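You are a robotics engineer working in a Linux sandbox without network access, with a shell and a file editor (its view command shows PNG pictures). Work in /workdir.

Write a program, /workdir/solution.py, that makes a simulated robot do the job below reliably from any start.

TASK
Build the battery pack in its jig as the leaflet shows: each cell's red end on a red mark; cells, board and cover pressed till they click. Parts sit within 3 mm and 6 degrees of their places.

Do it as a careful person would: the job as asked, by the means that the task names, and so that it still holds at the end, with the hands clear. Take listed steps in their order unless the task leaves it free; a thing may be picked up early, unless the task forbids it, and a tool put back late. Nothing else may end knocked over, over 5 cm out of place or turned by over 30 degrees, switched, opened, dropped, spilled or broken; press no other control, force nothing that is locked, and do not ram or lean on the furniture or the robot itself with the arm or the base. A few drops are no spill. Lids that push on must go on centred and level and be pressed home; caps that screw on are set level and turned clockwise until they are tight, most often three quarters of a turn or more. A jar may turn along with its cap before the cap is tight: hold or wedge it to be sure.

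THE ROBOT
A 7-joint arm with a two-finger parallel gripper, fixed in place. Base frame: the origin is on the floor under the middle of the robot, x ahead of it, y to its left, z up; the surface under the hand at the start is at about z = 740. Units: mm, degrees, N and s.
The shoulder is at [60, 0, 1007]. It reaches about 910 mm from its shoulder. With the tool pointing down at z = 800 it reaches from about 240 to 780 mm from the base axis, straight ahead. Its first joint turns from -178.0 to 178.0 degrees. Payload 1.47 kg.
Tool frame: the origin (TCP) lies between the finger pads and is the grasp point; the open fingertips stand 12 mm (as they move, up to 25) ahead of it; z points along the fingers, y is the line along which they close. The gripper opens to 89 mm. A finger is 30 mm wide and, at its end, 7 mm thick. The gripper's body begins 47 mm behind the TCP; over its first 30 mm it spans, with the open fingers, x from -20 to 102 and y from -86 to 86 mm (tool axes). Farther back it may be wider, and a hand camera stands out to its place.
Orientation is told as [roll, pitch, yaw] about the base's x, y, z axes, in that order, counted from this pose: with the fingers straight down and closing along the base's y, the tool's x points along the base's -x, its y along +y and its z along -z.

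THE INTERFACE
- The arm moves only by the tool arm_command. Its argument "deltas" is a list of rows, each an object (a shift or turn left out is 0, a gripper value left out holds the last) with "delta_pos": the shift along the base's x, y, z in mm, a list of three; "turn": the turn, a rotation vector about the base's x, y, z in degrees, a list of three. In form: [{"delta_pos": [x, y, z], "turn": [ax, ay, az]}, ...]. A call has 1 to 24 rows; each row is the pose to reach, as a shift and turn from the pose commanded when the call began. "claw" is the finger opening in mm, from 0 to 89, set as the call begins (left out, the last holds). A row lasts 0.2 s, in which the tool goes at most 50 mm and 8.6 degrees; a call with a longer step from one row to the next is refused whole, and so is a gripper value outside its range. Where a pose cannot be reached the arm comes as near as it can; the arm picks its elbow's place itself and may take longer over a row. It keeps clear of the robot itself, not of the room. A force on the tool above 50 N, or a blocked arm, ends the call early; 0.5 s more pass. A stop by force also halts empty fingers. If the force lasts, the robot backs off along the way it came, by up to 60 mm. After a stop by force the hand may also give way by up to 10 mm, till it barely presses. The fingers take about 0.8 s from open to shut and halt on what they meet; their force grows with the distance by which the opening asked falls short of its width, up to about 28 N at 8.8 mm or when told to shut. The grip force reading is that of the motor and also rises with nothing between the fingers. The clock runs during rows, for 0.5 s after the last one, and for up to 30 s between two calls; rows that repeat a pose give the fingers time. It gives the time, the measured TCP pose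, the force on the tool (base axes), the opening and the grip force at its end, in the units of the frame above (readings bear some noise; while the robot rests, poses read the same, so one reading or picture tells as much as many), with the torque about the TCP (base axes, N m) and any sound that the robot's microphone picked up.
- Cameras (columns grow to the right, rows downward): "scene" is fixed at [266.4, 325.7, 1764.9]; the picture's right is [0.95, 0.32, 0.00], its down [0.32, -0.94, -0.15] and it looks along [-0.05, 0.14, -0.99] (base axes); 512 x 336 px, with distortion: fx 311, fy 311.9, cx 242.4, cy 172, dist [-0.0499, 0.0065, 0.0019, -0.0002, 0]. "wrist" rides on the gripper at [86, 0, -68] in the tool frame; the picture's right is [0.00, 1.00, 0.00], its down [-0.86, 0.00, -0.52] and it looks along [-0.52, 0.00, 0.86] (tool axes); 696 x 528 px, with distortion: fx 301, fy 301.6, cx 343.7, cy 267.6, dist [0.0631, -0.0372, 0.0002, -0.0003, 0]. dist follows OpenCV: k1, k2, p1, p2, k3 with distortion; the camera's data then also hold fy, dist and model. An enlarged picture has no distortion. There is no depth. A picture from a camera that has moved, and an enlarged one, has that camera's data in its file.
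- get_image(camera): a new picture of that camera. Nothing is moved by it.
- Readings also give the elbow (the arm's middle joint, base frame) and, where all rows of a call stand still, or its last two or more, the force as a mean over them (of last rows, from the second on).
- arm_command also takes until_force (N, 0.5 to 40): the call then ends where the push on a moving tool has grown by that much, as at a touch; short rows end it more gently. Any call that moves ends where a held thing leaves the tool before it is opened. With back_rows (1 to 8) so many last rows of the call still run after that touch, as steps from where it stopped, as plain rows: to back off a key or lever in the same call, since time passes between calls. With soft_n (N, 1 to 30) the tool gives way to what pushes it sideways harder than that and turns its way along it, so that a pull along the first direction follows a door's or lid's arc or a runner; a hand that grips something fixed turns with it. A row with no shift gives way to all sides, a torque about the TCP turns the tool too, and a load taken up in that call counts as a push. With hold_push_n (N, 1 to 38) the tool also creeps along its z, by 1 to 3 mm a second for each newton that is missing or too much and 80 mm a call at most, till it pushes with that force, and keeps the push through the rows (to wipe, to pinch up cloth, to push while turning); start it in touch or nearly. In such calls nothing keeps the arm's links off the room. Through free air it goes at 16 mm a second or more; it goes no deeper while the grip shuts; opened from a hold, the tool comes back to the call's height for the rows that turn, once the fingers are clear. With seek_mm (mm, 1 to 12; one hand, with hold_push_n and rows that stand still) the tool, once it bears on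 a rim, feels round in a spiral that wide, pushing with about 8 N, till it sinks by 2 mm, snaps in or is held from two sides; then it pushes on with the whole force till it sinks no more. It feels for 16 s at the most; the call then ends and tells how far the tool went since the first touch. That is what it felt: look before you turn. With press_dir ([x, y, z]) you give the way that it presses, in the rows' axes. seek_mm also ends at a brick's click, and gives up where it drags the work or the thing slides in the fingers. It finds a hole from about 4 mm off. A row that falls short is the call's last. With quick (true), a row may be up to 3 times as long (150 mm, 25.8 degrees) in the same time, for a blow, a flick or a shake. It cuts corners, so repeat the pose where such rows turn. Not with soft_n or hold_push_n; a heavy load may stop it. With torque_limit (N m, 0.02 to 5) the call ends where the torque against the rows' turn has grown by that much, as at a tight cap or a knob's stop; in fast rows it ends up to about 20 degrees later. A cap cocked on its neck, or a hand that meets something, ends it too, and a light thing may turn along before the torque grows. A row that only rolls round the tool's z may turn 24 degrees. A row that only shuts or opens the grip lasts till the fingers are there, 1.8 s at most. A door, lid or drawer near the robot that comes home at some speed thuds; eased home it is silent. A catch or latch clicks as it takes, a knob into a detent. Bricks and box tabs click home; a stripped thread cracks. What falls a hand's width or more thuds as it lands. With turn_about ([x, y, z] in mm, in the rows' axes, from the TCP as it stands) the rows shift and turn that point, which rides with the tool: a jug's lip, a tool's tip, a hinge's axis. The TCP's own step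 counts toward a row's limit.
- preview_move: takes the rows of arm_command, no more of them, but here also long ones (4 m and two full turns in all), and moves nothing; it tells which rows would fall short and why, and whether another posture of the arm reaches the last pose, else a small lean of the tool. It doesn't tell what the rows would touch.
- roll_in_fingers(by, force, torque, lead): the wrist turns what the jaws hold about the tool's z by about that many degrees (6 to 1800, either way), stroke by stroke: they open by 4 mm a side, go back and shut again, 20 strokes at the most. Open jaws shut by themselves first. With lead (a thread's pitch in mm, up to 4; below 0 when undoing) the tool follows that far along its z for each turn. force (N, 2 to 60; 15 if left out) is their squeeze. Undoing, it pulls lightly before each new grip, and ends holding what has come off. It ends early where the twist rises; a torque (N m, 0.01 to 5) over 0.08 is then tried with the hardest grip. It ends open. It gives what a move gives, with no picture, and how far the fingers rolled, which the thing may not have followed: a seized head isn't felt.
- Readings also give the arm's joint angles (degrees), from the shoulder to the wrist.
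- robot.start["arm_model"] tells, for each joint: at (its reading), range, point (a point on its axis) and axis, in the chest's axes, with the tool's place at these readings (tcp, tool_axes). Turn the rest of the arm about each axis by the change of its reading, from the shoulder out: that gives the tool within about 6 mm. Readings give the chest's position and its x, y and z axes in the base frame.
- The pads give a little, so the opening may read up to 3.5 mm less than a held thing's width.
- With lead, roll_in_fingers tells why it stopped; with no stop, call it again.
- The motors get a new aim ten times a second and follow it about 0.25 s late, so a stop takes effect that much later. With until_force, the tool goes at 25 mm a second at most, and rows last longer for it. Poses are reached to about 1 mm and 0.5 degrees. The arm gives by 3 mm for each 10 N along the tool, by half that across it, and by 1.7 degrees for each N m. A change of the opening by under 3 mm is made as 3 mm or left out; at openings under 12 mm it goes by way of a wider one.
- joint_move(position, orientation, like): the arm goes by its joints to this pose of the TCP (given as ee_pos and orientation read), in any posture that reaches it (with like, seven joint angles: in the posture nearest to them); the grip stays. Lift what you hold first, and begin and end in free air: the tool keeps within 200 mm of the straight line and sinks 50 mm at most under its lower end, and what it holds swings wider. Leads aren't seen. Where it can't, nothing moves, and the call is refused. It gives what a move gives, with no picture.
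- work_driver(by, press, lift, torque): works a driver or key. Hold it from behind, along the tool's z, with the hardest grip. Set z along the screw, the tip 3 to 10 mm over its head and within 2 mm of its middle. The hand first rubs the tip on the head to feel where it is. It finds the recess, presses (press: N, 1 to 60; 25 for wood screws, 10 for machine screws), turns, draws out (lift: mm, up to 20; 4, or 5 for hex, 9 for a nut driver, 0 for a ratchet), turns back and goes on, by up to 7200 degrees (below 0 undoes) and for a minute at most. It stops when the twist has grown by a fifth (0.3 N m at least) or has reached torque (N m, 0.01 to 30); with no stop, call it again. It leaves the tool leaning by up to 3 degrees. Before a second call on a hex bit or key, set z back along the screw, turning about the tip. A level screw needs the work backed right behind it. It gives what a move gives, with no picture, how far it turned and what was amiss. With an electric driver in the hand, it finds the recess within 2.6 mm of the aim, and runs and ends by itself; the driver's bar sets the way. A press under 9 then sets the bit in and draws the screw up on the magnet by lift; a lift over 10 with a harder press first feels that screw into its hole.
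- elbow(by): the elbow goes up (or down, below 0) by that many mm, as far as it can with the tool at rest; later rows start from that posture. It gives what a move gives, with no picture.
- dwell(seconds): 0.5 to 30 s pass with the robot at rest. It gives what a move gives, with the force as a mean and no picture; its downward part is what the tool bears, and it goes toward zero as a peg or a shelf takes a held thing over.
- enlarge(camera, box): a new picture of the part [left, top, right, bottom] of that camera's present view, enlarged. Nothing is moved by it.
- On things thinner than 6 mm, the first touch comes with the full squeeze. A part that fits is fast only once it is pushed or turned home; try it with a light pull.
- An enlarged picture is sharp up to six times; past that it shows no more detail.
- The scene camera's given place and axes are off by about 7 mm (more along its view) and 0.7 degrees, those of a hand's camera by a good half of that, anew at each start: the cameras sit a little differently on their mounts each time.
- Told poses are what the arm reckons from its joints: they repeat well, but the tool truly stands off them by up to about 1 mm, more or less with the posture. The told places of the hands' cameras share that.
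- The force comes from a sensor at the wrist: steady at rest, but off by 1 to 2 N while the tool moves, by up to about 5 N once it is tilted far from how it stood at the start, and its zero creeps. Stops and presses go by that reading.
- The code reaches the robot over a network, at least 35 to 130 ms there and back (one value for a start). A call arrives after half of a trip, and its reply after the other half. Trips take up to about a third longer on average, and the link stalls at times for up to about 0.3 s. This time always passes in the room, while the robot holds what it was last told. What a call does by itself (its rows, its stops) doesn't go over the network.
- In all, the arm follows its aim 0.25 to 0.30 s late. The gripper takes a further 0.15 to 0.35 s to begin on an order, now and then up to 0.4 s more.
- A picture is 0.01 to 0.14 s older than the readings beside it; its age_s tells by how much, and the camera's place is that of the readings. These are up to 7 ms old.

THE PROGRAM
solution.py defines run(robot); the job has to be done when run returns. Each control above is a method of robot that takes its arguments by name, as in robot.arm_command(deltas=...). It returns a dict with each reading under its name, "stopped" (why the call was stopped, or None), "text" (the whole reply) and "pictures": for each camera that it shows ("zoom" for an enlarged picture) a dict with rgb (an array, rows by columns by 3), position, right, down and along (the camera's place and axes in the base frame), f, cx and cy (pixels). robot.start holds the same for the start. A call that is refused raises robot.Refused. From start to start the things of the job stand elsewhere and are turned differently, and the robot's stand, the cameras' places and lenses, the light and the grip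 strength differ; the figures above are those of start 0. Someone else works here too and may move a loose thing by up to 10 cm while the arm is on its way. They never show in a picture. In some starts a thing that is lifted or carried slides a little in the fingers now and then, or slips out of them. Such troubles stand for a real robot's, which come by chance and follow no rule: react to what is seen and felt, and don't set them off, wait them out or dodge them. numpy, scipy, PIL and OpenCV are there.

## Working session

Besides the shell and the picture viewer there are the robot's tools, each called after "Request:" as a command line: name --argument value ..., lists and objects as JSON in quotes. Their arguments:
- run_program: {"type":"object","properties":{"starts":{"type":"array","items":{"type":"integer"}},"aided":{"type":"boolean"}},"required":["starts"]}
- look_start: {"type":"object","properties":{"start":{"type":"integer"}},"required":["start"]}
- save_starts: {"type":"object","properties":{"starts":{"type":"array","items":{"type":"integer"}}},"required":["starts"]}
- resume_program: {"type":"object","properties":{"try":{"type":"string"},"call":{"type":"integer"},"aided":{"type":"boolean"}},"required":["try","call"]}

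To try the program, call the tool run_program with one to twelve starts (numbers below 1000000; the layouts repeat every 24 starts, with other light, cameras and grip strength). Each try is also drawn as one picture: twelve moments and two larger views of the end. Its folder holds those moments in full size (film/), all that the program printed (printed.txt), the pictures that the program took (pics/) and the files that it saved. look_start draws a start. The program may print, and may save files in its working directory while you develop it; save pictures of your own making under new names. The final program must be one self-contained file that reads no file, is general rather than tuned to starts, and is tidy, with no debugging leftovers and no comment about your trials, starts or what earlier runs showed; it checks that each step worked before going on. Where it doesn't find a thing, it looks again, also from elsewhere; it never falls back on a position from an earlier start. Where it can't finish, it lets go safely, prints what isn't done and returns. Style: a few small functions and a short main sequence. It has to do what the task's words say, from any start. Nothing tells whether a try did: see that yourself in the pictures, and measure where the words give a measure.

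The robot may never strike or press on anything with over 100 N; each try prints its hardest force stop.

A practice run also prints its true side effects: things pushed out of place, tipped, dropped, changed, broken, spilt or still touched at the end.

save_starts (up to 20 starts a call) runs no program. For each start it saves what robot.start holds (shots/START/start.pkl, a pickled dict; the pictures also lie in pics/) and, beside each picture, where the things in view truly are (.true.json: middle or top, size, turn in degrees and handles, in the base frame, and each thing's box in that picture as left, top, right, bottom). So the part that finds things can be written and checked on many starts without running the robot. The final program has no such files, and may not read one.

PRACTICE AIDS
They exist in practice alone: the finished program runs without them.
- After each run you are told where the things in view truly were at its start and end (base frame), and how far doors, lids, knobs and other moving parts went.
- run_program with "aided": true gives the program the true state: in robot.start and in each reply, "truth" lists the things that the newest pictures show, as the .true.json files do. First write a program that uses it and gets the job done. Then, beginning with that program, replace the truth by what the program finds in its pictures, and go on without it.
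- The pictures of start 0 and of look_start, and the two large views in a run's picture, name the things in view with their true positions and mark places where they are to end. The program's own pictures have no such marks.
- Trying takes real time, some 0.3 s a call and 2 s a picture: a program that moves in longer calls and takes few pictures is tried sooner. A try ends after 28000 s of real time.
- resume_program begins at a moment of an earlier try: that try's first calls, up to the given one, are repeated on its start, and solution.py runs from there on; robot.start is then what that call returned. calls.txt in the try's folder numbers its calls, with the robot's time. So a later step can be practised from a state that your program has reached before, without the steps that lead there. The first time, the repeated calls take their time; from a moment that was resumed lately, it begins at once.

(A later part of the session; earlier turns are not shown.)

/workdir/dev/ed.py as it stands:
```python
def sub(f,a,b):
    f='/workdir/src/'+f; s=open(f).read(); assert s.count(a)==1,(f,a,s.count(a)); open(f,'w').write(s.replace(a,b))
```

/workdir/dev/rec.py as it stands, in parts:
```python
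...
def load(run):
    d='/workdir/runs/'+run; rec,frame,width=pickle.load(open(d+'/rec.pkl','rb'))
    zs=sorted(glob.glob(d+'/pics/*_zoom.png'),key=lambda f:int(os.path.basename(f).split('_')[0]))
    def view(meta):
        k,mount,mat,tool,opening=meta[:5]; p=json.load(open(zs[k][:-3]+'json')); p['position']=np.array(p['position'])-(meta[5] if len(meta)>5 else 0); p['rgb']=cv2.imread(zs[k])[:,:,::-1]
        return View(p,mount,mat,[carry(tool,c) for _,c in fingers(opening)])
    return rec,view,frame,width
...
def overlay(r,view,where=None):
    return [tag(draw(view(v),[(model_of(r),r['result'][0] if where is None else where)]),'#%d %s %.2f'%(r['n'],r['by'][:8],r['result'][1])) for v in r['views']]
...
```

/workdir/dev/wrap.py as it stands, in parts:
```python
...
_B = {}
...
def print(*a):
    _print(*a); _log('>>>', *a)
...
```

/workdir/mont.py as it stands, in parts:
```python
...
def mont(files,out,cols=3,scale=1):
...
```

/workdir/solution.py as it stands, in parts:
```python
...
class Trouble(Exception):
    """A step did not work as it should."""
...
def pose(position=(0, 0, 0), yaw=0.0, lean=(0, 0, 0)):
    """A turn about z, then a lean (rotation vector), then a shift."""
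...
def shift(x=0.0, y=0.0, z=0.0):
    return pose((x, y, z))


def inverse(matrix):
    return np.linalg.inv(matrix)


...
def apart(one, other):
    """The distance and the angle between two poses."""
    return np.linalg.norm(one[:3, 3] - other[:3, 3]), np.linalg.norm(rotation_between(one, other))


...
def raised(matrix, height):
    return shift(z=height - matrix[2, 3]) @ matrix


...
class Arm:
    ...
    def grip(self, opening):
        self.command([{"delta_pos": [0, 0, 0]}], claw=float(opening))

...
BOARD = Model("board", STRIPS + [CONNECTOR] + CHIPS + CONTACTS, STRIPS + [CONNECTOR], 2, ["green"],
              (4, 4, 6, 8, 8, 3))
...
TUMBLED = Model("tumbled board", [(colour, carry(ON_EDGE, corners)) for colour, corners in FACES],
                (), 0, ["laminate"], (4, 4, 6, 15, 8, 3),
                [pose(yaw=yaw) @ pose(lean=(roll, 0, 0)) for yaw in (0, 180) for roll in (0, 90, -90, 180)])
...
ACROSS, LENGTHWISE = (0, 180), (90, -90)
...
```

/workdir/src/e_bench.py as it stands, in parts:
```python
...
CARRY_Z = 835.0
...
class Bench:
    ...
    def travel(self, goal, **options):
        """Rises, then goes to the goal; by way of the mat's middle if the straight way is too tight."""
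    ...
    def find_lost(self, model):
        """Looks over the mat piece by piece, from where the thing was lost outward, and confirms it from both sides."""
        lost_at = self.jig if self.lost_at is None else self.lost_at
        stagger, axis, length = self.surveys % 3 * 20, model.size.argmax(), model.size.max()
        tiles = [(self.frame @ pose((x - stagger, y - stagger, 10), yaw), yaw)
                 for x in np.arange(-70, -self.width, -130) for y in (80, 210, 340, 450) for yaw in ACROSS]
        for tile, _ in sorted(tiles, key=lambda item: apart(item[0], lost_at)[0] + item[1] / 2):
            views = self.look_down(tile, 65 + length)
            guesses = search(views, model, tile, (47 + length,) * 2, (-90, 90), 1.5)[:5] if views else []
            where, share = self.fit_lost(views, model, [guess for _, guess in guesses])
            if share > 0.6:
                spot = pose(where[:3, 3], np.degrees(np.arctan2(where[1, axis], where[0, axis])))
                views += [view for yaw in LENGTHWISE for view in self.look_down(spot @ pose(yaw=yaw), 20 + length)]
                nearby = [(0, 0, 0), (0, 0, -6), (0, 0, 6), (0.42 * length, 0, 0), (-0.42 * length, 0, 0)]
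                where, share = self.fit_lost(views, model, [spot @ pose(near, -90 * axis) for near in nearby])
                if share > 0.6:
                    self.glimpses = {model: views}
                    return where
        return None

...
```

Request:
run_program --starts '[0,2,8,14,15,17]'

```text
start 0: the program ran to its end; ended at 1019 s after 827 calls; force stops 0; side effects: none; picture: runs/061_start0/film.png
truly, at the start (base frame, mm): battery jig middle [110.0, 595.0, 749.0], turned 0.0 degrees; battery shell middle [30.0, 459.0, 756.0], turned 1.0 degrees; contact plate middle [293.0, 648.0, 753.0], turned 2.0 degrees; protection board middle [468.0, 459.0, 746.0], turned -136.0 degrees; battery cover middle [32.0, 371.0, 751.0], turned 1.0 degrees; lithium cell middle [206.0, 539.0, 749.0], turned 1.0 degrees; lithium cell middle [355.0, 378.0, 753.0], turned 180.0 degrees; lithium cell middle [208.0, 322.0, 749.0], turned 20.0 degrees; lithium cell middle [368.0, 502.0, 753.0], turned 14.0 degrees; lithium cell middle [247.0, 439.0, 753.0], turned 117.0 degrees; lithium cell middle [474.0, 676.0, 749.0], turned -91.0 degrees; shell tray middle [31.0, 415.0, 743.0], turned 1.0 degrees; cell tray middle [305.0, 430.0, 747.0], turned 0.0 degrees
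truly, at the end (base frame, mm): battery jig middle [110.0, 595.0, 749.0], turned 0.0 degrees; battery shell middle [110.0, 595.0, 764.0], turned 0.0 degrees; protection board middle [110.0, 595.0, 779.0], turned 0.0 degrees; battery cover middle [110.0, 595.0, 771.0], turned 0.0 degrees; lithium cell middle [110.0, 612.0, 764.0], turned 0.0 degrees; lithium cell middle [110.0, 579.0, 764.0], turned 0.0 degrees; shell tray middle [31.0, 415.0, 743.0], turned 1.0 degrees; battery leaflet middle [157.0, 839.0, 873.0], turned -6.0 degrees; plate tray middle [358.0, 619.0, 746.0], turned 2.0 degrees; cell tray middle [305.0, 430.0, 747.0], turned 0.0 degrees; label printer middle [-188.0, 755.0, 802.0], turned 0.0 degrees
truly, parts that move: print key slides from 0 (shut) to 2 (open) mm: -0 at the start, -0 to -0 on the way, -0 at the end
Trouble: TEST DROP at 0.16
Trouble: TEST DROP at 0.18
Trouble: TEST DROP at 0.53
Trouble: TEST DROP at 0.15
Trouble: TEST DROP at 0.43
The battery pack is built.

start 2: the program ran to its end; ended at 930 s after 724 calls; force stops 0; side effects: none; picture: runs/061_start2/film.png
truly, at the start (base frame, mm): battery jig middle [160.0, 545.0, 749.0], turned 0.0 degrees; battery shell middle [82.0, 424.0, 756.0], turned -7.0 degrees; contact plate middle [352.0, 609.0, 753.0], turned 2.0 degrees; contact plate middle [394.0, 611.0, 753.0], turned 2.0 degrees; contact plate middle [436.0, 612.0, 753.0], turned 2.0 degrees; contact plate middle [478.0, 614.0, 753.0], turned 2.0 degrees; protection board middle [519.0, 445.0, 746.0], turned -148.0 degrees; battery cover middle [72.0, 337.0, 751.0], turned -7.0 degrees; lithium cell middle [521.0, 350.0, 749.0], turned -163.0 degrees; lithium cell middle [401.0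, 341.0, 753.0], turned -180.0 degrees; lithium cell middle [300.0, 392.0, 753.0], turned -180.0 degrees; lithium cell middle [386.0, 419.0, 753.0], turned -160.0 degrees; lithium cell middle [270.0, 628.0, 749.0], turned -3.0 degrees; lithium cell middle [421.0, 265.0, 749.0], turned -179.0 degrees; print key middle [-110.0, 667.0, 831.0], slid to -0.0 (shut 0.0, open 2.0); shell tray middle [77.0, 380.0, 743.0], turned -7.0 degrees
truly, at the end (base frame, mm): battery jig middle [160.0, 545.0, 749.0], turned 0.0 degrees; battery shell middle [160.0, 545.0, 764.0], turned 0.0 degrees; protection board middle [160.0, 545.0, 779.0], turned 0.0 degrees; battery cover middle [160.0, 545.0, 771.0], turned 0.0 degrees; lithium cell middle [160.0, 529.0, 764.0], turned 0.0 degrees; lithium cell middle [160.0, 562.0, 764.0], turned 0.0 degrees; shell tray middle [77.0, 380.0, 743.0], turned -7.0 degrees; cell tray middle [350.0, 392.0, 747.0], turned 0.0 degrees; plate tray middle [416.0, 579.0, 746.0], turned 2.0 degrees; battery leaflet middle [260.0, 817.0, 873.0], turned 13.0 degrees; print key middle [-110.0, 667.0, 831.0], slid to -0.0 (shut 0.0, open 2.0); label printer middle [-138.0, 705.0, 802.0], turned 0.0 degrees; computer power button middle [-215.0, 778.0, 796.0], slid to -0.0 (shut 0.0, open 2.0)
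truly, parts that move: print key slides from 0 (shut) to 2 (open) mm: -0 at the start, -0 to -0 on the way, -0 at the end; computer power button slides from 0 (shut) to 2 (open) mm: -0 at the start, -0 to -0 on the way, -0 at the end
Trouble: TEST DROP at 0.22
Trouble: a move was stopped: stopped in row 5: the held thing left the tool; the commanded pose is now the measured one
Trouble: TEST DROP at 1.00
Trouble: the cell is not where it was seen
Trouble: TEST DROP at 0.22
Trouble: TEST DROP at 0.82
Trouble: TEST DROP at 0.47
The battery pack is built.

start 8: the program ran to its end; ended at 1327 s after 1035 calls; force stops 0; side effects: none; picture: runs/061_start8/film.png
truly, at the start (base frame, mm): battery jig middle [110.0, 545.0, 749.0], turned 0.0 degrees; battery shell middle [43.0, 408.0, 756.0], turned 2.0 degrees; contact plate middle [292.0, 604.0, 753.0], turned 0.0 degrees; contact plate middle [334.0, 604.0, 753.0], turned 0.0 degrees; contact plate middle [376.0, 604.0, 753.0], turned 0.0 degrees; contact plate middle [418.0, 604.0, 753.0], turned 0.0 degrees; protection board middle [454.0, 704.0, 746.0], turned 20.0 degrees; battery cover middle [45.0, 321.0, 751.0], turned 2.0 degrees; lithium cell middle [166.0, 644.0, 749.0], turned -106.0 degrees; lithium cell middle [355.0, 328.0, 753.0], turned 180.0 degrees; lithium cell middle [442.0, 311.0, 749.0], turned -132.0 degrees; lithium cell middle [491.0, 469.0, 749.0], turned -62.0 degrees; lithium cell middle [365.0, 425.0, 753.0], turned 83.0 degrees; lithium cell middle [495.0, 566.0, 749.0], turned 127.0 degrees; print key middle [-160.0, 667.0, 831.0], slid to -0.0 (shut 0.0, open 2.0); label printer middle [-188.0, 705.0, 802.0], turned 0.0 degrees
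truly, at the end (base frame, mm): battery jig middle [110.0, 545.0, 749.0], turned 0.0 degrees; battery shell middle [110.0, 545.0, 764.0], turned 0.0 degrees; protection board middle [110.0, 545.0, 779.0], turned 0.0 degrees; battery cover middle [110.0, 545.0, 771.0], turned 0.0 degrees; lithium cell middle [110.0, 562.0, 764.0], turned 0.0 degrees; lithium cell middle [110.0, 529.0, 764.0], turned 0.0 degrees; shell tray middle [44.0, 365.0, 743.0], turned 2.0 degrees; battery leaflet middle [119.0, 806.0, 873.0], turned 1.0 degrees; plate tray middle [355.0, 572.0, 746.0], turned 0.0 degrees; cell tray middle [305.0, 380.0, 747.0], turned 0.0 degrees; label printer middle [-188.0, 705.0, 802.0], turned 0.0 degrees
truly, parts that move: print key slides from 0 (shut) to 2 (open) mm: -0 at the start, -0 to -0 on the way, -0 at the end
Trouble: TEST DROP at 0.24
Trouble: TEST DROP at 0.47
Trouble: TEST DROP at 1.00
Trouble: the cell is not where it was seen
Trouble: TEST DROP at 1.00
Trouble: the fingers met something at the tumbled board
Trouble: the fingers met something at the tumbled board
Trouble: the fingers met something at the tumbled board
Trouble: the fingers met something at the tumbled board
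Trouble: the board is not where it was seen
Trouble: TEST DROP at 0.28
The battery pack is built.

start 14: the program ran to its end; ended at 3702 s after 3032 calls; force stops 0; side effects: none; picture: runs/061_start14/film.png
truly, at the start (base frame, mm): battery jig middle [545.0, 40.0, 749.0], turned -90.0 degrees; battery shell middle [424.0, 115.0, 756.0], turned -90.0 degrees; contact plate middle [599.0, -167.0, 753.0], turned -91.0 degrees; contact plate middle [598.0, -209.0, 753.0], turned -91.0 degrees; contact plate middle [598.0, -251.0, 753.0], turned -91.0 degrees; contact plate middle [597.0, -293.0, 753.0], turned -91.0 degrees; protection board middle [530.0, -306.0, 754.0], turned 99.0 degrees; battery cover middle [336.0, 115.0, 751.0], turned -90.0 degrees; lithium cell middle [328.0, -105.0, 753.0], turned -90.0 degrees; lithium cell middle [328.0, -205.0, 753.0], turned 90.0 degrees; lithium cell middle [401.0, -30.0, 749.0], turned 15.0 degrees; lithium cell middle [342.0, -315.0, 749.0], turned -118.0 degrees; lithium cell middle [429.0, -300.0, 749.0], turned 19.0 degrees; lithium cell middle [432.0, -205.0, 753.0], turned 90.0 degrees; cell tray middle [380.0, -155.0, 747.0], turned -90.0 degrees; plate tray middle [566.0, -230.0, 746.0], turned -91.0 degrees
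truly, at the end (base frame, mm): battery jig middle [545.0, 40.0, 749.0], turned -90.0 degrees; battery shell middle [545.0, 40.0, 764.0], turned -90.0 degrees; contact plate middle [545.0, -63.0, 763.0], turned -88.0 degrees; protection board middle [549.0, 30.0, 778.0], turned -82.0 degrees; battery cover middle [336.0, 115.0, 751.0], turned -90.0 degrees; lithium cell middle [561.0, -29.0, 764.0], turned -90.0 degrees; lithium cell middle [561.0, 109.0, 764.0], turned -90.0 degrees; lithium cell middle [528.0, 40.0, 764.0], turned -90.0 degrees; lithium cell middle [528.0, 109.0, 764.0], turned -91.0 degrees; lithium cell middle [528.0, -29.0, 764.0], turned -90.0 degrees; lithium cell middle [561.0, 40.0, 764.0], turned -90.0 degrees; cell tray middle [379.0, -155.0, 747.0], turned -90.0 degrees; plate tray middle [566.0, -230.0, 746.0], turned -91.0 degrees; shell tray middle [380.0, 115.0, 743.0], turned -90.0 degrees
truly, parts that move: print key slides from 0 (shut) to 2 (open) mm: -0 at the start, -0 to -0 on the way, -0 at the end; cover screw turns from 0 (shut) to 720 (open) degrees: 720 at the start, 720 to 720 on the way, 720 at the end
Trouble: TEST DROP at 0.27
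Trouble: TEST DROP at 0.19
Trouble: a pose is out of reach
Trouble: TEST DROP at 1.00
Trouble: TEST DROP at 1.00
Trouble: no board is in sight and in reach
Trouble: no board is in sight and in reach
Trouble: a pose is out of reach
Trouble: no board is in sight and in reach
Trouble: no board is in sight and in reach
Trouble: no board is in sight and in reach
Trouble: no board is in sight and in reach
Trouble: no board is in sight and in reach
Trouble: no board is in sight and in reach
Trouble: the board is not where it was seen
Trouble: no board is in sight and in reach
Not done: board, cover

start 15: the program ran to its end; ended at 763 s after 640 calls; force stops 0; side effects: none; picture: runs/061_start15/film.png
truly, at the start (base frame, mm): battery jig middle [110.0, 595.0, 749.0], turned 0.0 degrees; battery shell middle [49.0, 482.0, 756.0], turned -3.0 degrees; contact plate middle [285.0, 644.0, 753.0], turned 7.0 degrees; contact plate middle [327.0, 649.0, 753.0], turned 7.0 degrees; contact plate middle [369.0, 655.0, 753.0], turned 7.0 degrees; contact plate middle [410.0, 660.0, 753.0], turned 7.0 degrees; protection board middle [402.0, 566.0, 753.0], turned -169.0 degrees; battery cover middle [44.0, 394.0, 751.0], turned -3.0 degrees; lithium cell middle [475.0, 411.0, 749.0], turned -40.0 degrees; lithium cell middle [380.0, 313.0, 749.0], turned 169.0 degrees; lithium cell middle [68.0, 313.0, 749.0], turned 3.0 degrees; lithium cell middle [466.0, 495.0, 749.0], turned -176.0 degrees; lithium cell middle [346.0, 425.0, 753.0], turned 72.0 degrees; lithium cell middle [491.0, 642.0, 749.0], turned 115.0 degrees; cell tray middle [305.0, 430.0, 747.0], turned 0.0 degrees; shell tray middle [47.0, 438.0, 743.0], turned -3.0 degrees
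truly, at the end (base frame, mm): battery jig middle [110.0, 595.0, 749.0], turned 0.0 degrees; battery shell middle [110.0, 595.0, 764.0], turned 0.0 degrees; protection board middle [110.0, 595.0, 779.0], turned 0.0 degrees; battery cover middle [110.0, 595.0, 771.0], turned 0.0 degrees; lithium cell middle [110.0, 612.0, 764.0], turned 0.0 degrees; shell tray middle [47.0, 438.0, 743.0], turned -3.0 degrees; plate tray middle [352.0, 621.0, 746.0], turned 7.0 degrees; cell tray middle [305.0, 430.0, 747.0], turned 0.0 degrees; battery leaflet middle [230.0, 855.0, 873.0], turned -3.0 degrees; label printer middle [-188.0, 755.0, 802.0], turned 0.0 degrees
truly, parts that move: print key slides from 0 (shut) to 2 (open) mm: -0 at the start, -0 to -0 on the way, -0 at the end
Trouble: TEST DROP at 1.00
Trouble: TEST DROP at 0.28
Trouble: TEST DROP at 0.26
Trouble: TEST DROP at 0.84
Trouble: TEST DROP at 0.15
The battery pack is built.

start 17: the program ran to its end; ended at 905 s after 723 calls; force stops 0; side effects: none; picture: runs/061_start17/film.png
truly, at the start (base frame, mm): battery jig middle [60.0, 595.0, 749.0], turned 0.0 degrees; battery shell middle [16.0, 460.0, 756.0], turned -3.0 degrees; contact plate middle [241.0, 642.0, 753.0], turned 0.0 degrees; contact plate middle [283.0, 642.0, 753.0], turned 0.0 degrees; contact plate middle [325.0, 641.0, 753.0], turned 0.0 degrees; contact plate middle [367.0, 641.0, 753.0], turned 0.0 degrees; protection board middle [451.0, 649.0, 746.0], turned 85.0 degrees; battery cover middle [12.0, 372.0, 751.0], turned -3.0 degrees; lithium cell middle [232.0, 361.0, 753.0], turned 0.0 degrees; lithium cell middle [332.0, 361.0, 753.0], turned -180.0 degrees; lithium cell middle [408.0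, 391.0, 749.0], turned -92.0 degrees; lithium cell middle [442.0, 518.0, 749.0], turned 66.0 degrees; lithium cell middle [229.0, 446.0, 753.0], turned -58.0 degrees; lithium cell middle [159.0, 686.0, 749.0], turned -125.0 degrees; shell tray middle [14.0, 416.0, 743.0], turned -3.0 degrees; cell tray middle [282.0, 413.0, 747.0], turned 0.0 degrees
truly, at the end (base frame, mm): battery jig middle [60.0, 595.0, 749.0], turned 0.0 degrees; battery shell middle [60.0, 595.0, 764.0], turned 0.0 degrees; protection board middle [60.0, 595.0, 779.0], turned 0.0 degrees; battery cover middle [60.0, 595.0, 771.0], turned 0.0 degrees; lithium cell middle [60.0, 612.0, 764.0], turned 0.0 degrees; shell tray middle [14.0, 416.0, 743.0], turned -3.0 degrees; battery leaflet middle [161.0, 847.0, 873.0], turned -5.0 degrees; plate tray middle [304.0, 609.0, 746.0], turned 0.0 degrees; print key middle [-210.0, 717.0, 831.0], slid to -0.0 (shut 0.0, open 2.0); cell tray middle [282.0, 413.0, 747.0], turned 0.0 degrees; label printer middle [-238.0, 755.0, 802.0], turned 0.0 degrees
truly, parts that move: print key slides from 0 (shut) to 2 (open) mm: -0 at the start, -0 to -0 on the way, -0 at the end
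Trouble: TEST DROP at 0.66
Trouble: TEST DROP at 0.87
Trouble: TEST DROP at 0.88
Trouble: TEST DROP at 0.97
Trouble: TEST DROP at 0.09
The battery pack is built.
```

```bash
cd /workdir && grep -B4 "out of reach" runs/061_start14/log.txt | sed -E 's/^ *[0-9]+ //; s/ +/ /g' | cut -c1-190; grep -E "find_lost|locate (tumbled )?board" runs/061_start14/log.txt | sed -E 's/^ *[0-9]+ //; s/ +/ /g' | cut -c1-120 | head -14; cd dev; python - <<'E'
from rec import *
rec,view,frame,width=load('061_start14')
rs=[r for r in rec if r['name']=='tumbled board']
n0=rs[0]['n']; ims=[]
for n in sorted({r['n'] for r in rs})[:3]:
    r=max([r for r in rs if r['n']==n],key=lambda r:r['result'][1]); ims+=overlay(r,view)[-2:]
    print(n,len(r['views']),round(r['result'][1],2),bp(type('B',(),{'frame':frame}),r['result'][0]) if 'bp' in globals() else r['result'][0][:3,3].round())
mont(ims[:4],'/workdir/pics/a.png',2,.9)
E
```

```text
#433 sits True cell share 0.74 [ 0.2 0.1 0.1 0. -0.2 -0. ]
#437 inspect play [0.59, 0.47, 0.01] share 0.93 J[-6, 11, 11, 122, -2, 47, 6] el -9
#443 locate cell share 0.81 [ -5.1 147.1 9.1 -0. 0. 88.2] moved [-1.9 -3.4 -1.5 -0.1 2.7 4.3]
#446 took cell w 65.0 cost 10.3 STAGE [ -0. 8.1 20.4 -23. -0. -90. ] dev [-1.3 0. 2.6] room 12 stretch 374 F [1.6 4.9 3.5] J[-31, 22, -15, 130, -42, 16, -94] el 8
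#449 >>> Trouble: a pose is out of reach
--
#1113 find_lost (array([-415.1, 305.3, 9.3, -5.6, -0.9, -176. ]), [-0.01, 0.1, 1.0])
#1114 NOREACH [-393. 293.7 146.2 -21.2 14.4 1. ] J[13, 12, -14, 118, 4, 51, 175] el 14
#1116 straighten J[-9, -21, -1, 119, 0, 82, -10] el -2
#1121 locate tumbled board share 0.46 [-415.4 305.8 8. -6.4 2.4 -174.2] moved [ 0.2 -0.7 -1.2 0.5 -3.3 1.9]
#1124 >>> Trouble: a pose is out of reach
#555 locate board share 0.85 [ -87.2 274.9 8.2 -0.3 5.2 -171.2] moved [ 0.8 1.2 1.6 0.7 -0.7 -0.1]
#840 find_lost None
#1062 find_lost None
#1113 find_lost (array([-415.1, 305.3, 9.3, -5.6, -0.9, -176. ]), [-0.01, 0.1, 1.0])
#1121 locate tumbled board share 0.46 [-415.4 305.8 8. -6.4 2.4 -174.2] moved [ 0.2 -0.7 -1.2 0.5 -3.3 1.9]
#1414 find_lost None
#1643 find_lost None
#1935 find_lost None
#2210 find_lost None
#2438 find_lost None
#2697 find_lost None
#2790 find_lost (array([-455.8, 275.8, 8.4, -96.4, -14.1, -173.5]), [-0.03, 0.99, -0.13])
#2796 locate board share 0.09 [-455.4 275. 5.2 -4.7 -9.9 -170.2] moved [-0.2 0.4 -2.5 -1.3 7.3 0.9]
#3032 find_lost None
596 1 0.75 [538.  60. 753.]
605 3 0.46 [539.  60. 765.]
609 1 0.65 [559.  60. 753.]
```

View /workdir/pics/a.png

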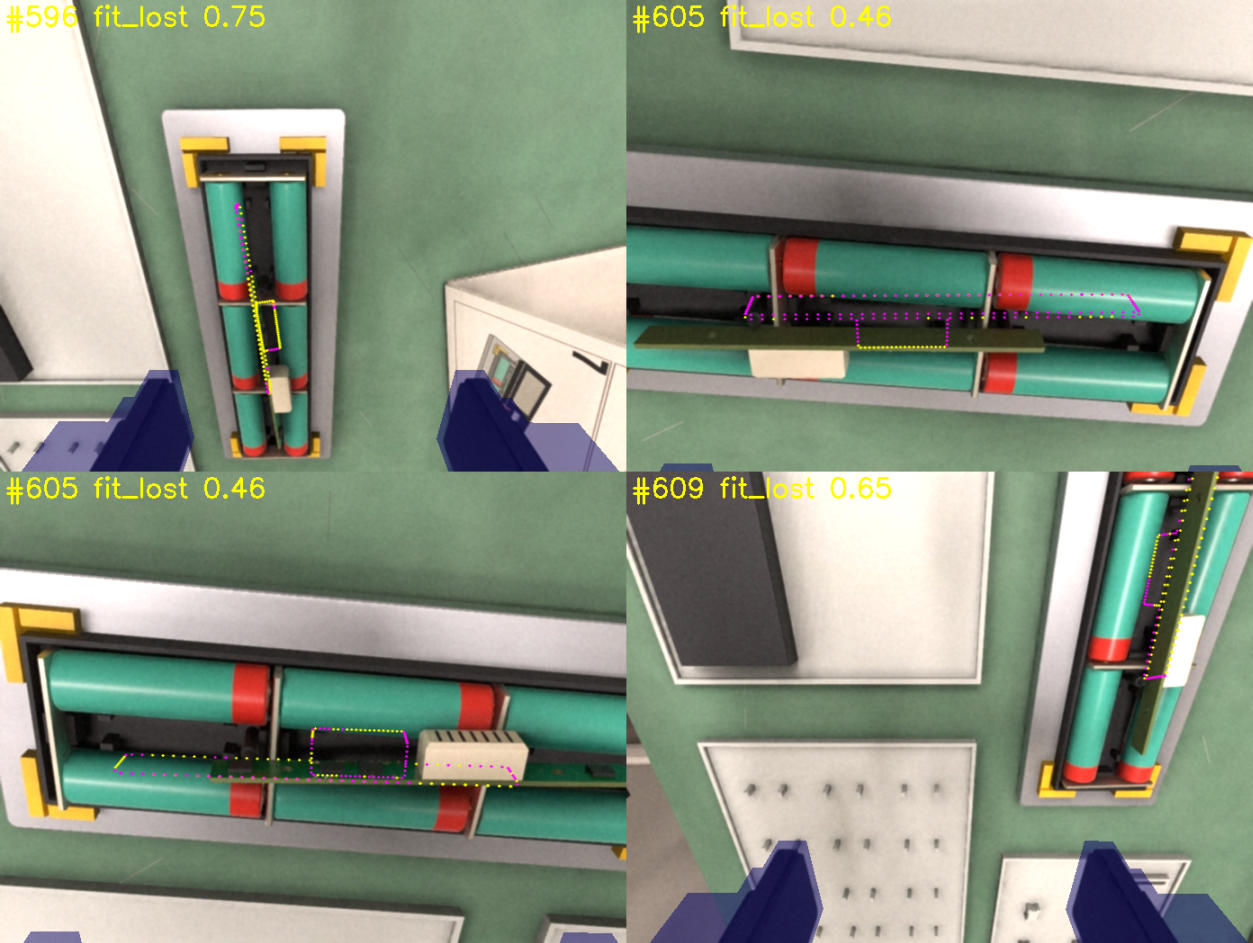

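```bash
cd /workdir/dev && python - <<'E'
from ed import sub
sub('e_bench.py', '''        tiles = [(self.frame @ pose((x - stagger, y - stagger, 10), yaw), yaw)
                 for x in np.arange(-70, -self.width, -130) for y in (80, 210, 340, 450) for yaw in ACROSS]
        for tile, _ in sorted(tiles, key=lambda item: apart(item[0], lost_at)[0] + item[1] / 2):
''', '''        spots = [self.frame @ shift(x - stagger, y - stagger, 10)
                 for x in np.arange(-70, -self.width, -130) for y in (80, 210, 340, 450)]
        spots += [self.jig @ shift(x, 0, 26 if model is TUMBLED else 11) for x in (-60, 60)]
        for spot, yaw in sorted(product(spots, ACROSS), key=lambda item: apart(item[0], lost_at)[0] + item[1] / 2):
            tile = spot @ pose(yaw=yaw)
''')
E
cat > drop3.py <<'E'

# ============ recovery practice: let go of the board over the pack
_insert = insert
def insert(bench, seat):
    arm, load = bench.arm, bench.load
    if load.model is BOARD and not _B.get('dropped'):
        _B['dropped'] = True
        rng = np.random.default_rng(int(np.sum(arm.robot.r.start['pictures']['scene']['rgb'][::40, ::40])))
        off = pose((rng.uniform(-40, 60), rng.uniform(-14, 14), 0), rng.uniform(-25, 25))
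        bench.travel(raised(bench.pack @ seat @ off @ inverse(load.hold), CARRY_Z))
        arm.grip(load.grasp.width + 11); arm.robot.dwell(seconds=1.5); arm.grip(load.grasp.width - 11)
        raise Trouble('TEST DROP')
    return _insert(bench, seat)
E
cd /workdir && cat src/*.py dev/wrap.py dev/drop3.py > solution.py && python -c "import solution"
```

```text
(no output)
```

Request:
run_program --starts '[14,1,6,7,10,19,23,13]'

```text
start 14: the program ran to its end; ended at 760 s after 621 calls; force stops 0; side effects: none; picture: runs/062_start14/film.png
truly, at the start (base frame, mm): battery jig middle [545.0, 40.0, 749.0], turned -90.0 degrees; battery shell middle [424.0, 115.0, 756.0], turned -90.0 degrees; contact plate middle [599.0, -167.0, 753.0], turned -91.0 degrees; contact plate middle [598.0, -209.0, 753.0], turned -91.0 degrees; contact plate middle [598.0, -251.0, 753.0], turned -91.0 degrees; contact plate middle [597.0, -293.0, 753.0], turned -91.0 degrees; protection board middle [530.0, -306.0, 754.0], turned 99.0 degrees; battery cover middle [336.0, 115.0, 751.0], turned -90.0 degrees; lithium cell middle [328.0, -105.0, 753.0], turned -90.0 degrees; lithium cell middle [328.0, -205.0, 753.0], turned 90.0 degrees; lithium cell middle [401.0, -30.0, 749.0], turned 15.0 degrees; lithium cell middle [342.0, -315.0, 749.0], turned -118.0 degrees; lithium cell middle [429.0, -300.0, 749.0], turned 19.0 degrees; lithium cell middle [432.0, -205.0, 753.0], turned 90.0 degrees; cell tray middle [380.0, -155.0, 747.0], turned -90.0 degrees; plate tray middle [566.0, -230.0, 746.0], turned -91.0 degrees
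truly, at the end (base frame, mm): battery jig middle [545.0, 40.0, 749.0], turned -90.0 degrees; battery shell middle [545.0, 40.0, 764.0], turned -90.0 degrees; contact plate middle [546.0, 5.0, 763.0], turned -90.0 degrees; protection board middle [545.0, 40.0, 779.0], turned -90.0 degrees; battery cover middle [545.0, 40.0, 771.0], turned -90.0 degrees; lithium cell middle [562.0, 40.0, 764.0], turned -90.0 degrees; shell tray middle [380.0, 115.0, 743.0], turned -90.0 degrees; cell tray middle [380.0, -155.0, 747.0], turned -90.0 degrees; plate tray middle [566.0, -230.0, 746.0], turned -91.0 degrees; battery leaflet middle [802.0, -110.0, 873.0], turned -77.0 degrees; print key middle [667.0, 310.0, 831.0], slid to -0.0 (shut 0.0, open 2.0); label printer middle [705.0, 338.0, 802.0], turned -90.0 degrees
truly, parts that move: print key slides from 0 (shut) to 2 (open) mm: -0 at the start, -0 to -0 on the way, -0 at the end
Trouble: TEST DROP
The battery pack is built.

start 1: the program ran to its end; ended at 574 s after 470 calls; force stops 0; side effects: none; picture: runs/062_start1/film.png
truly, at the start (base frame, mm): battery jig middle [568.0, 107.0, 749.0], turned -99.0 degrees; battery shell middle [430.0, 107.0, 756.0], turned -88.0 degrees; contact plate middle [589.0, -93.0, 753.0], turned -90.0 degrees; contact plate middle [589.0, -135.0, 753.0], turned -90.0 degrees; contact plate middle [589.0, -177.0, 753.0], turned -90.0 degrees; contact plate middle [588.0, -219.0, 753.0], turned -90.0 degrees; protection board middle [699.0, -316.0, 746.0], turned 4.0 degrees; battery cover middle [342.0, 104.0, 751.0], turned -88.0 degrees; lithium cell middle [310.0, -321.0, 749.0], turned 69.0 degrees; lithium cell middle [388.0, -336.0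, 749.0], turned -136.0 degrees; lithium cell middle [380.0, -105.0, 753.0], turned 90.0 degrees; lithium cell middle [380.0, -205.0, 753.0], turned -90.0 degrees; lithium cell middle [432.0, -105.0, 753.0], turned -90.0 degrees; lithium cell middle [270.0, -31.0, 749.0], turned 90.0 degrees; shell tray middle [386.0, 106.0, 743.0], turned -88.0 degrees; print key middle [667.0, 310.0, 831.0], slid to -0.0 (shut 0.0, open 2.0)
truly, at the end (base frame, mm): battery jig middle [568.0, 107.0, 749.0], turned -99.0 degrees; battery shell middle [568.0, 107.0, 764.0], turned -99.0 degrees; protection board middle [568.0, 107.0, 779.0], turned -99.0 degrees; battery cover middle [568.0, 107.0, 771.0], turned -99.0 degrees; lithium cell middle [585.0, 104.0, 764.0], turned -99.0 degrees; shell tray middle [386.0, 106.0, 743.0], turned -88.0 degrees; battery leaflet middle [830.0, 35.0, 873.0], turned -96.0 degrees; label printer middle [705.0, 338.0, 802.0], turned -90.0 degrees; plate tray middle [557.0, -156.0, 746.0], turned -90.0 degrees; cell tray middle [380.0, -155.0, 747.0], turned -90.0 degrees; laptop service cover middle [487.0, 500.0, 761.0], turned -94.0 degrees; label printer cord middle [923.0, 343.0, 768.0]
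truly, parts that move: print key slides from 0 (shut) to 2 (open) mm: -0 at the start, -0 to -0 on the way, -0 at the end
Trouble: TEST DROP
The battery pack is built.

start 6: the program ran to its end; ended at 575 s after 468 calls; force stops 0; side effects: none; picture: runs/062_start6/film.png
truly, at the start (base frame, mm): battery jig middle [3.0, 598.0, 749.0], turned 167.0 degrees; battery shell middle [-30.0, 436.0, 756.0], turned 1.0 degrees; contact plate middle [299.0, 636.0, 753.0], turned -2.0 degrees; contact plate middle [341.0, 635.0, 753.0], turned -2.0 degrees; contact plate middle [383.0, 634.0, 753.0], turned -2.0 degrees; protection board middle [188.0, 497.0, 746.0], turned 0.0 degrees; battery cover middle [-29.0, 348.0, 751.0], turned 1.0 degrees; lithium cell middle [306.0, 433.0, 753.0], turned -126.0 degrees; lithium cell middle [209.0, 364.0, 753.0], turned -103.0 degrees; lithium cell middle [425.0, 289.0, 749.0], turned -178.0 degrees; lithium cell middle [433.0, 434.0, 749.0], turned -48.0 degrees; lithium cell middle [431.0, 361.0, 749.0], turned 9.0 degrees; lithium cell middle [278.0, 265.0, 749.0], turned -6.0 degrees; cell tray middle [255.0, 380.0, 747.0], turned 0.0 degrees
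truly, at the end (base frame, mm): battery jig middle [3.0, 598.0, 749.0], turned 167.0 degrees; battery shell middle [3.0, 598.0, 764.0], turned -13.0 degrees; contact plate middle [37.0, 591.0, 763.0], turned -13.0 degrees; protection board middle [3.0, 598.0, 779.0], turned -12.0 degrees; battery cover middle [3.0, 598.0, 771.0], turned -12.0 degrees; lithium cell middle [7.0, 614.0, 764.0], turned -12.0 degrees; lithium cell middle [0.0, 582.0, 764.0], turned -12.0 degrees; shell tray middle [-29.0, 392.0, 743.0], turned 1.0 degrees; battery leaflet middle [166.0, 806.0, 873.0], turned -2.0 degrees; label printer middle [-238.0, 705.0, 802.0], turned 0.0 degrees; plate tray middle [319.0, 603.0, 746.0], turned -2.0 degrees; cell tray middle [255.0, 380.0, 747.0], turned 0.0 degrees; label printer cord middle [-244.0, 923.0, 768.0]; laptop service cover middle [-400.0, 487.0, 761.0], turned -4.0 degrees; usb stick middle [-375.0, 838.0, 832.0], turned 0.0 degrees
truly, parts that move: print key slides from 0 (shut) to 2 (open) mm: -0 at the start, -0 to -0 on the way, -0 at the end
Trouble: TEST DROP
The battery pack is built.

start 7: the program ran to its end; ended at 619 s after 501 calls; force stops 0; side effects: none; picture: runs/062_start7/film.png
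truly, at the start (base frame, mm): battery jig middle [465.0, 518.0, 749.0], turned 149.0 degrees; battery shell middle [325.0, 432.0, 756.0], turned -48.0 degrees; contact plate middle [622.0, 396.0, 753.0], turned -28.0 degrees; contact plate middle [659.0, 376.0, 753.0], turned -28.0 degrees; contact plate middle [696.0, 357.0, 753.0], turned -28.0 degrees; contact plate middle [733.0, 337.0, 753.0], turned -28.0 degrees; protection board middle [662.0, 265.0, 753.0], turned 153.0 degrees; battery cover middle [260.0, 373.0, 751.0], turned -48.0 degrees; lithium cell middle [294.0, 229.0, 749.0], turned 130.0 degrees; lithium cell middle [587.0, 130.0, 749.0], turned -135.0 degrees; lithium cell middle [444.0, 76.0, 749.0], turned 124.0 degrees; lithium cell middle [649.0, 109.0, 749.0], turned 142.0 degrees; lithium cell middle [576.0, 40.0, 749.0], turned -155.0 degrees; lithium cell middle [517.0, 194.0, 753.0], turned -45.0 degrees; cell tray middle [484.0, 195.0, 747.0], turned -45.0 degrees
truly, at the end (base frame, mm): battery jig middle [465.0, 518.0, 749.0], turned 149.0 degrees; battery shell middle [466.0, 518.0, 764.0], turned -31.0 degrees; contact plate middle [496.0, 500.0, 763.0], turned -30.0 degrees; protection board middle [466.0, 518.0, 779.0], turned -31.0 degrees; battery cover middle [466.0, 518.0, 771.0], turned -31.0 degrees; lithium cell middle [457.0, 504.0, 764.0], turned -31.0 degrees; shell tray middle [293.0, 402.0, 743.0], turned -48.0 degrees; battery leaflet middle [691.0, 645.0, 873.0], turned -40.0 degrees; label printer middle [365.0, 773.0, 802.0], turned -45.0 degrees; plate tray middle [662.0, 338.0, 746.0], turned -28.0 degrees; cell tray middle [484.0, 195.0, 747.0], turned -45.0 degrees; label printer cord middle [515.0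, 931.0, 768.0]; laptop service cover middle [96.0, 733.0, 761.0], turned -49.0 degrees
truly, parts that move: print key slides from 0 (shut) to 2 (open) mm: -0 at the start, -0 to -0 on the way, -0 at the end
Trouble: TEST DROP
The battery pack is built.

start 10: the program ran to its end; ended at 601 s after 472 calls; force stops 0; side effects: none; picture: runs/062_start10/film.png
truly, at the start (base frame, mm): battery jig middle [556.0, -129.0, 749.0], turned -78.0 degrees; battery shell middle [359.0, -66.0, 756.0], turned -89.0 degrees; contact plate middle [552.0, -341.0, 753.0], turned -91.0 degrees; contact plate middle [551.0, -383.0, 753.0], turned -91.0 degrees; contact plate middle [551.0, -425.0, 753.0], turned -91.0 degrees; contact plate middle [550.0, -467.0, 753.0], turned -91.0 degrees; protection board middle [636.0, -441.0, 746.0], turned -85.0 degrees; battery cover middle [271.0, -67.0, 751.0], turned -89.0 degrees; lithium cell middle [318.0, -408.0, 753.0], turned -178.0 degrees; lithium cell middle [320.0, -481.0, 749.0], turned -172.0 degrees; lithium cell middle [397.0, -526.0, 749.0], turned 171.0 degrees; lithium cell middle [484.0, -540.0, 749.0], turned 112.0 degrees; lithium cell middle [318.0, -286.0, 753.0], turned -51.0 degrees; lithium cell middle [386.0, -395.0, 753.0], turned 91.0 degrees; cell tray middle [334.0, -346.0, 747.0], turned -89.0 degrees
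truly, at the end (base frame, mm): battery jig middle [556.0, -129.0, 749.0], turned -78.0 degrees; battery shell middle [556.0, -129.0, 764.0], turned -78.0 degrees; contact plate middle [564.0, -163.0, 763.0], turned -78.0 degrees; protection board middle [556.0, -129.0, 779.0], turned -78.0 degrees; battery cover middle [556.0, -129.0, 771.0], turned -78.0 degrees; lithium cell middle [573.0, -126.0, 764.0], turned -78.0 degrees; battery leaflet middle [784.0, -208.0, 873.0], turned -97.0 degrees; shell tray middle [315.0, -67.0, 743.0], turned -89.0 degrees; label printer middle [655.0, 138.0, 802.0], turned -90.0 degrees; plate tray middle [518.0, -403.0, 746.0], turned -91.0 degrees; cell tray middle [333.0, -346.0, 747.0], turned -89.0 degrees; label printer cord middle [873.0, 144.0, 768.0]
truly, parts that move: print key slides from 0 (shut) to 2 (open) mm: -0 at the start, -0 to -0 on the way, -0 at the end
Trouble: TEST DROP
The battery pack is built.

start 19: the program ran to its end; ended at 569 s after 488 calls; force stops 0; side effects: none; picture: runs/062_start19/film.png
truly, at the start (base frame, mm): battery jig middle [502.0, -38.0, 749.0], turned -94.0 degrees; battery shell middle [374.0, -35.0, 756.0], turned -90.0 degrees; contact plate middle [554.0, -292.0, 753.0], turned -90.0 degrees; contact plate middle [554.0, -334.0, 753.0], turned -90.0 degrees; contact plate middle [554.0, -376.0, 753.0], turned -90.0 degrees; contact plate middle [554.0, -418.0, 753.0], turned -90.0 degrees; protection board middle [451.0, -391.0, 753.0], turned -55.0 degrees; battery cover middle [286.0, -35.0, 751.0], turned -90.0 degrees; lithium cell middle [278.0, -255.0, 753.0], turned -90.0 degrees; lithium cell middle [316.0, -473.0, 749.0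], turned 152.0 degrees; lithium cell middle [330.0, -255.0, 753.0], turned 90.0 degrees; lithium cell middle [218.0, -201.0, 749.0], turned -90.0 degrees; lithium cell middle [324.0, -187.0, 749.0], turned 179.0 degrees; lithium cell middle [484.0, -232.0, 749.0], turned 179.0 degrees; cell tray middle [330.0, -305.0, 747.0], turned -90.0 degrees; plate tray middle [522.0, -355.0, 746.0], turned -90.0 degrees
truly, at the end (base frame, mm): battery jig middle [502.0, -38.0, 749.0], turned -94.0 degrees; battery shell middle [502.0, -39.0, 764.0], turned -94.0 degrees; contact plate middle [500.0, -73.0, 763.0], turned -93.0 degrees; protection board middle [502.0, -39.0, 779.0], turned -94.0 degrees; battery cover middle [502.0, -39.0, 771.0], turned -94.0 degrees; lithium cell middle [486.0, -38.0, 764.0], turned -94.0 degrees; shell tray middle [330.0, -35.0, 743.0], turned -90.0 degrees; print key middle [617.0, 160.0, 831.0], slid to -0.0 (shut 0.0, open 2.0); label printer middle [655.0, 188.0, 802.0], turned -90.0 degrees; battery leaflet middle [770.0, -169.0, 873.0], turned -85.0 degrees; plate tray middle [521.0, -355.0, 746.0], turned -90.0 degrees; cell tray middle [330.0, -305.0, 747.0], turned -90.0 degrees; computer power button middle [729.0, 265.0, 796.0], slid to -0.0 (shut 0.0, open 2.0); laptop service cover middle [437.0, 350.0, 761.0], turned -94.0 degrees; label printer cord middle [873.0, 193.0, 768.0]
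truly, parts that move: print key slides from 0 (shut) to 2 (open) mm: -0 at the start, -0 to -0 on the way, -0 at the end; computer power button slides from 0 (shut) to 2 (open) mm: -0 at the start, -0 to -0 on the way, -0 at the end
Trouble: TEST DROP
The battery pack is built.

start 23: the program ran to its end; ended at 1009 s after 842 calls; force stops 0; side effects: none; picture: runs/062_start23/film.png
truly, at the start (base frame, mm): battery jig middle [346.0, 477.0, 749.0], turned -44.0 degrees; battery shell middle [254.0, 417.0, 756.0], turned -45.0 degrees; contact plate middle [563.0, 362.0, 753.0], turned -45.0 degrees; contact plate middle [592.0, 333.0, 753.0], turned -45.0 degrees; contact plate middle [622.0, 303.0, 753.0], turned -45.0 degrees; contact plate middle [652.0, 273.0, 753.0], turned -45.0 degrees; protection board middle [493.0, 386.0, 746.0], turned -142.0 degrees; battery cover middle [191.0, 354.0, 751.0], turned -45.0 degrees; lithium cell middle [344.0, 185.0, 753.0], turned -45.0 degrees; lithium cell middle [278.0, 236.0, 749.0], turned -152.0 degrees; lithium cell middle [381.0, 222.0, 753.0], turned 135.0 degrees; lithium cell middle [451.0, 151.0, 753.0], turned -45.0 degrees; lithium cell middle [751.0, 320.0, 749.0], turned 4.0 degrees; lithium cell middle [621.0, 126.0, 749.0], turned 53.0 degrees; shell tray middle [223.0, 385.0, 743.0], turned -45.0 degrees; print key middle [288.0, 726.0, 831.0], slid to -0.0 (shut 0.0, open 2.0)
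truly, at the end (base frame, mm): battery jig middle [346.0, 477.0, 749.0], turned -44.0 degrees; battery shell middle [346.0, 478.0, 764.0], turned -44.0 degrees; contact plate middle [371.0, 454.0, 763.0], turned -44.0 degrees; protection board middle [346.0, 478.0, 779.0], turned -44.0 degrees; battery cover middle [346.0, 478.0, 771.0], turned -44.0 degrees; lithium cell middle [335.0, 466.0, 764.0], turned -43.0 degrees; shell tray middle [223.0, 385.0, 743.0], turned -45.0 degrees; print key middle [288.0, 726.0, 831.0], slid to -0.0 (shut 0.0, open 2.0); label printer middle [295.0, 773.0, 802.0], turned -45.0 degrees; cell tray middle [416.0, 186.0, 747.0], turned -45.0 degrees; plate tray middle [584.0, 294.0, 746.0], turned -45.0 degrees; battery leaflet middle [653.0, 604.0, 873.0], turned -53.0 degrees; laptop service cover middle [26.0, 733.0, 761.0], turned -49.0 degrees
truly, parts that move: print key slides from 0 (shut) to 2 (open) mm: -0 at the start, -0 to -0 on the way, -0 at the end
Trouble: a move was stopped: stopped in row 5: the held thing left the tool; the commanded pose is now the measured one
Trouble: a move was stopped: stopped in row 4: the held thing left the tool; the commanded pose is now the measured one
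Trouble: TEST DROP
The battery pack is built.

start 13: the program ran to its end; ended at 850 s after 666 calls; force stops 0; side effects: none; picture: runs/062_start13/film.png
truly, at the start (base frame, mm): battery jig middle [495.0, -10.0, 749.0], turned -90.0 degrees; battery shell middle [378.0, 73.0, 756.0], turned -85.0 degrees; contact plate middle [554.0, -192.0, 753.0], turned -90.0 degrees; contact plate middle [554.0, -234.0, 753.0], turned -90.0 degrees; contact plate middle [554.0, -276.0, 753.0], turned -90.0 degrees; contact plate middle [554.0, -318.0, 753.0], turned -90.0 degrees; protection board middle [357.0, -365.0, 746.0], turned -175.0 degrees; battery cover middle [290.0, 66.0, 751.0], turned -85.0 degrees; lithium cell middle [472.0, -393.0, 749.0], turned 112.0 degrees; lithium cell middle [312.0, -269.0, 753.0], turned 112.0 degrees; lithium cell middle [334.0, -147.0, 753.0], turned 92.0 degrees; lithium cell middle [250.0, -347.0, 749.0], turned 107.0 degrees; lithium cell middle [528.0, -392.0, 749.0], turned -111.0 degrees; lithium cell middle [389.0, -245.0, 753.0], turned 92.0 degrees; plate tray middle [522.0, -255.0, 746.0], turned -90.0 degrees; cell tray middle [336.0, -197.0, 747.0], turned -88.0 degrees
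truly, at the end (base frame, mm): battery jig middle [495.0, -10.0, 749.0], turned -90.0 degrees; battery shell middle [495.0, -10.0, 764.0], turned -90.0 degrees; contact plate middle [496.0, -45.0, 763.0], turned -88.0 degrees; protection board middle [495.0, -10.0, 779.0], turned -90.0 degrees; battery cover middle [495.0, -10.0, 771.0], turned -90.0 degrees; lithium cell middle [512.0, -10.0, 764.0], turned -90.0 degrees; shell tray middle [334.0, 69.0, 743.0], turned -85.0 degrees; cell tray middle [335.0, -197.0, 747.0], turned -88.0 degrees; plate tray middle [522.0, -255.0, 746.0], turned -90.0 degrees; print key middle [617.0, 260.0, 831.0], slid to -0.0 (shut 0.0, open 2.0); battery leaflet middle [770.0, -150.0, 873.0], turned -95.0 degrees; label printer middle [655.0, 288.0, 802.0], turned -90.0 degrees; computer power button middle [728.0, 365.0, 796.0], slid to -0.0 (shut 0.0, open 2.0)
truly, parts that move: print key slides from 0 (shut) to 2 (open) mm: -0 at the start, -0 to -0 on the way, -0 at the end; computer power button slides from 0 (shut) to 2 (open) mm: -0 at the start, -0 to -0 on the way, -0 at the end
Trouble: a move was stopped: stopped in row 4: the held thing left the tool; the commanded pose is now the measured one
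Trouble: TEST DROP
Trouble: the fingers met something at the tumbled board
The battery pack is built.
```

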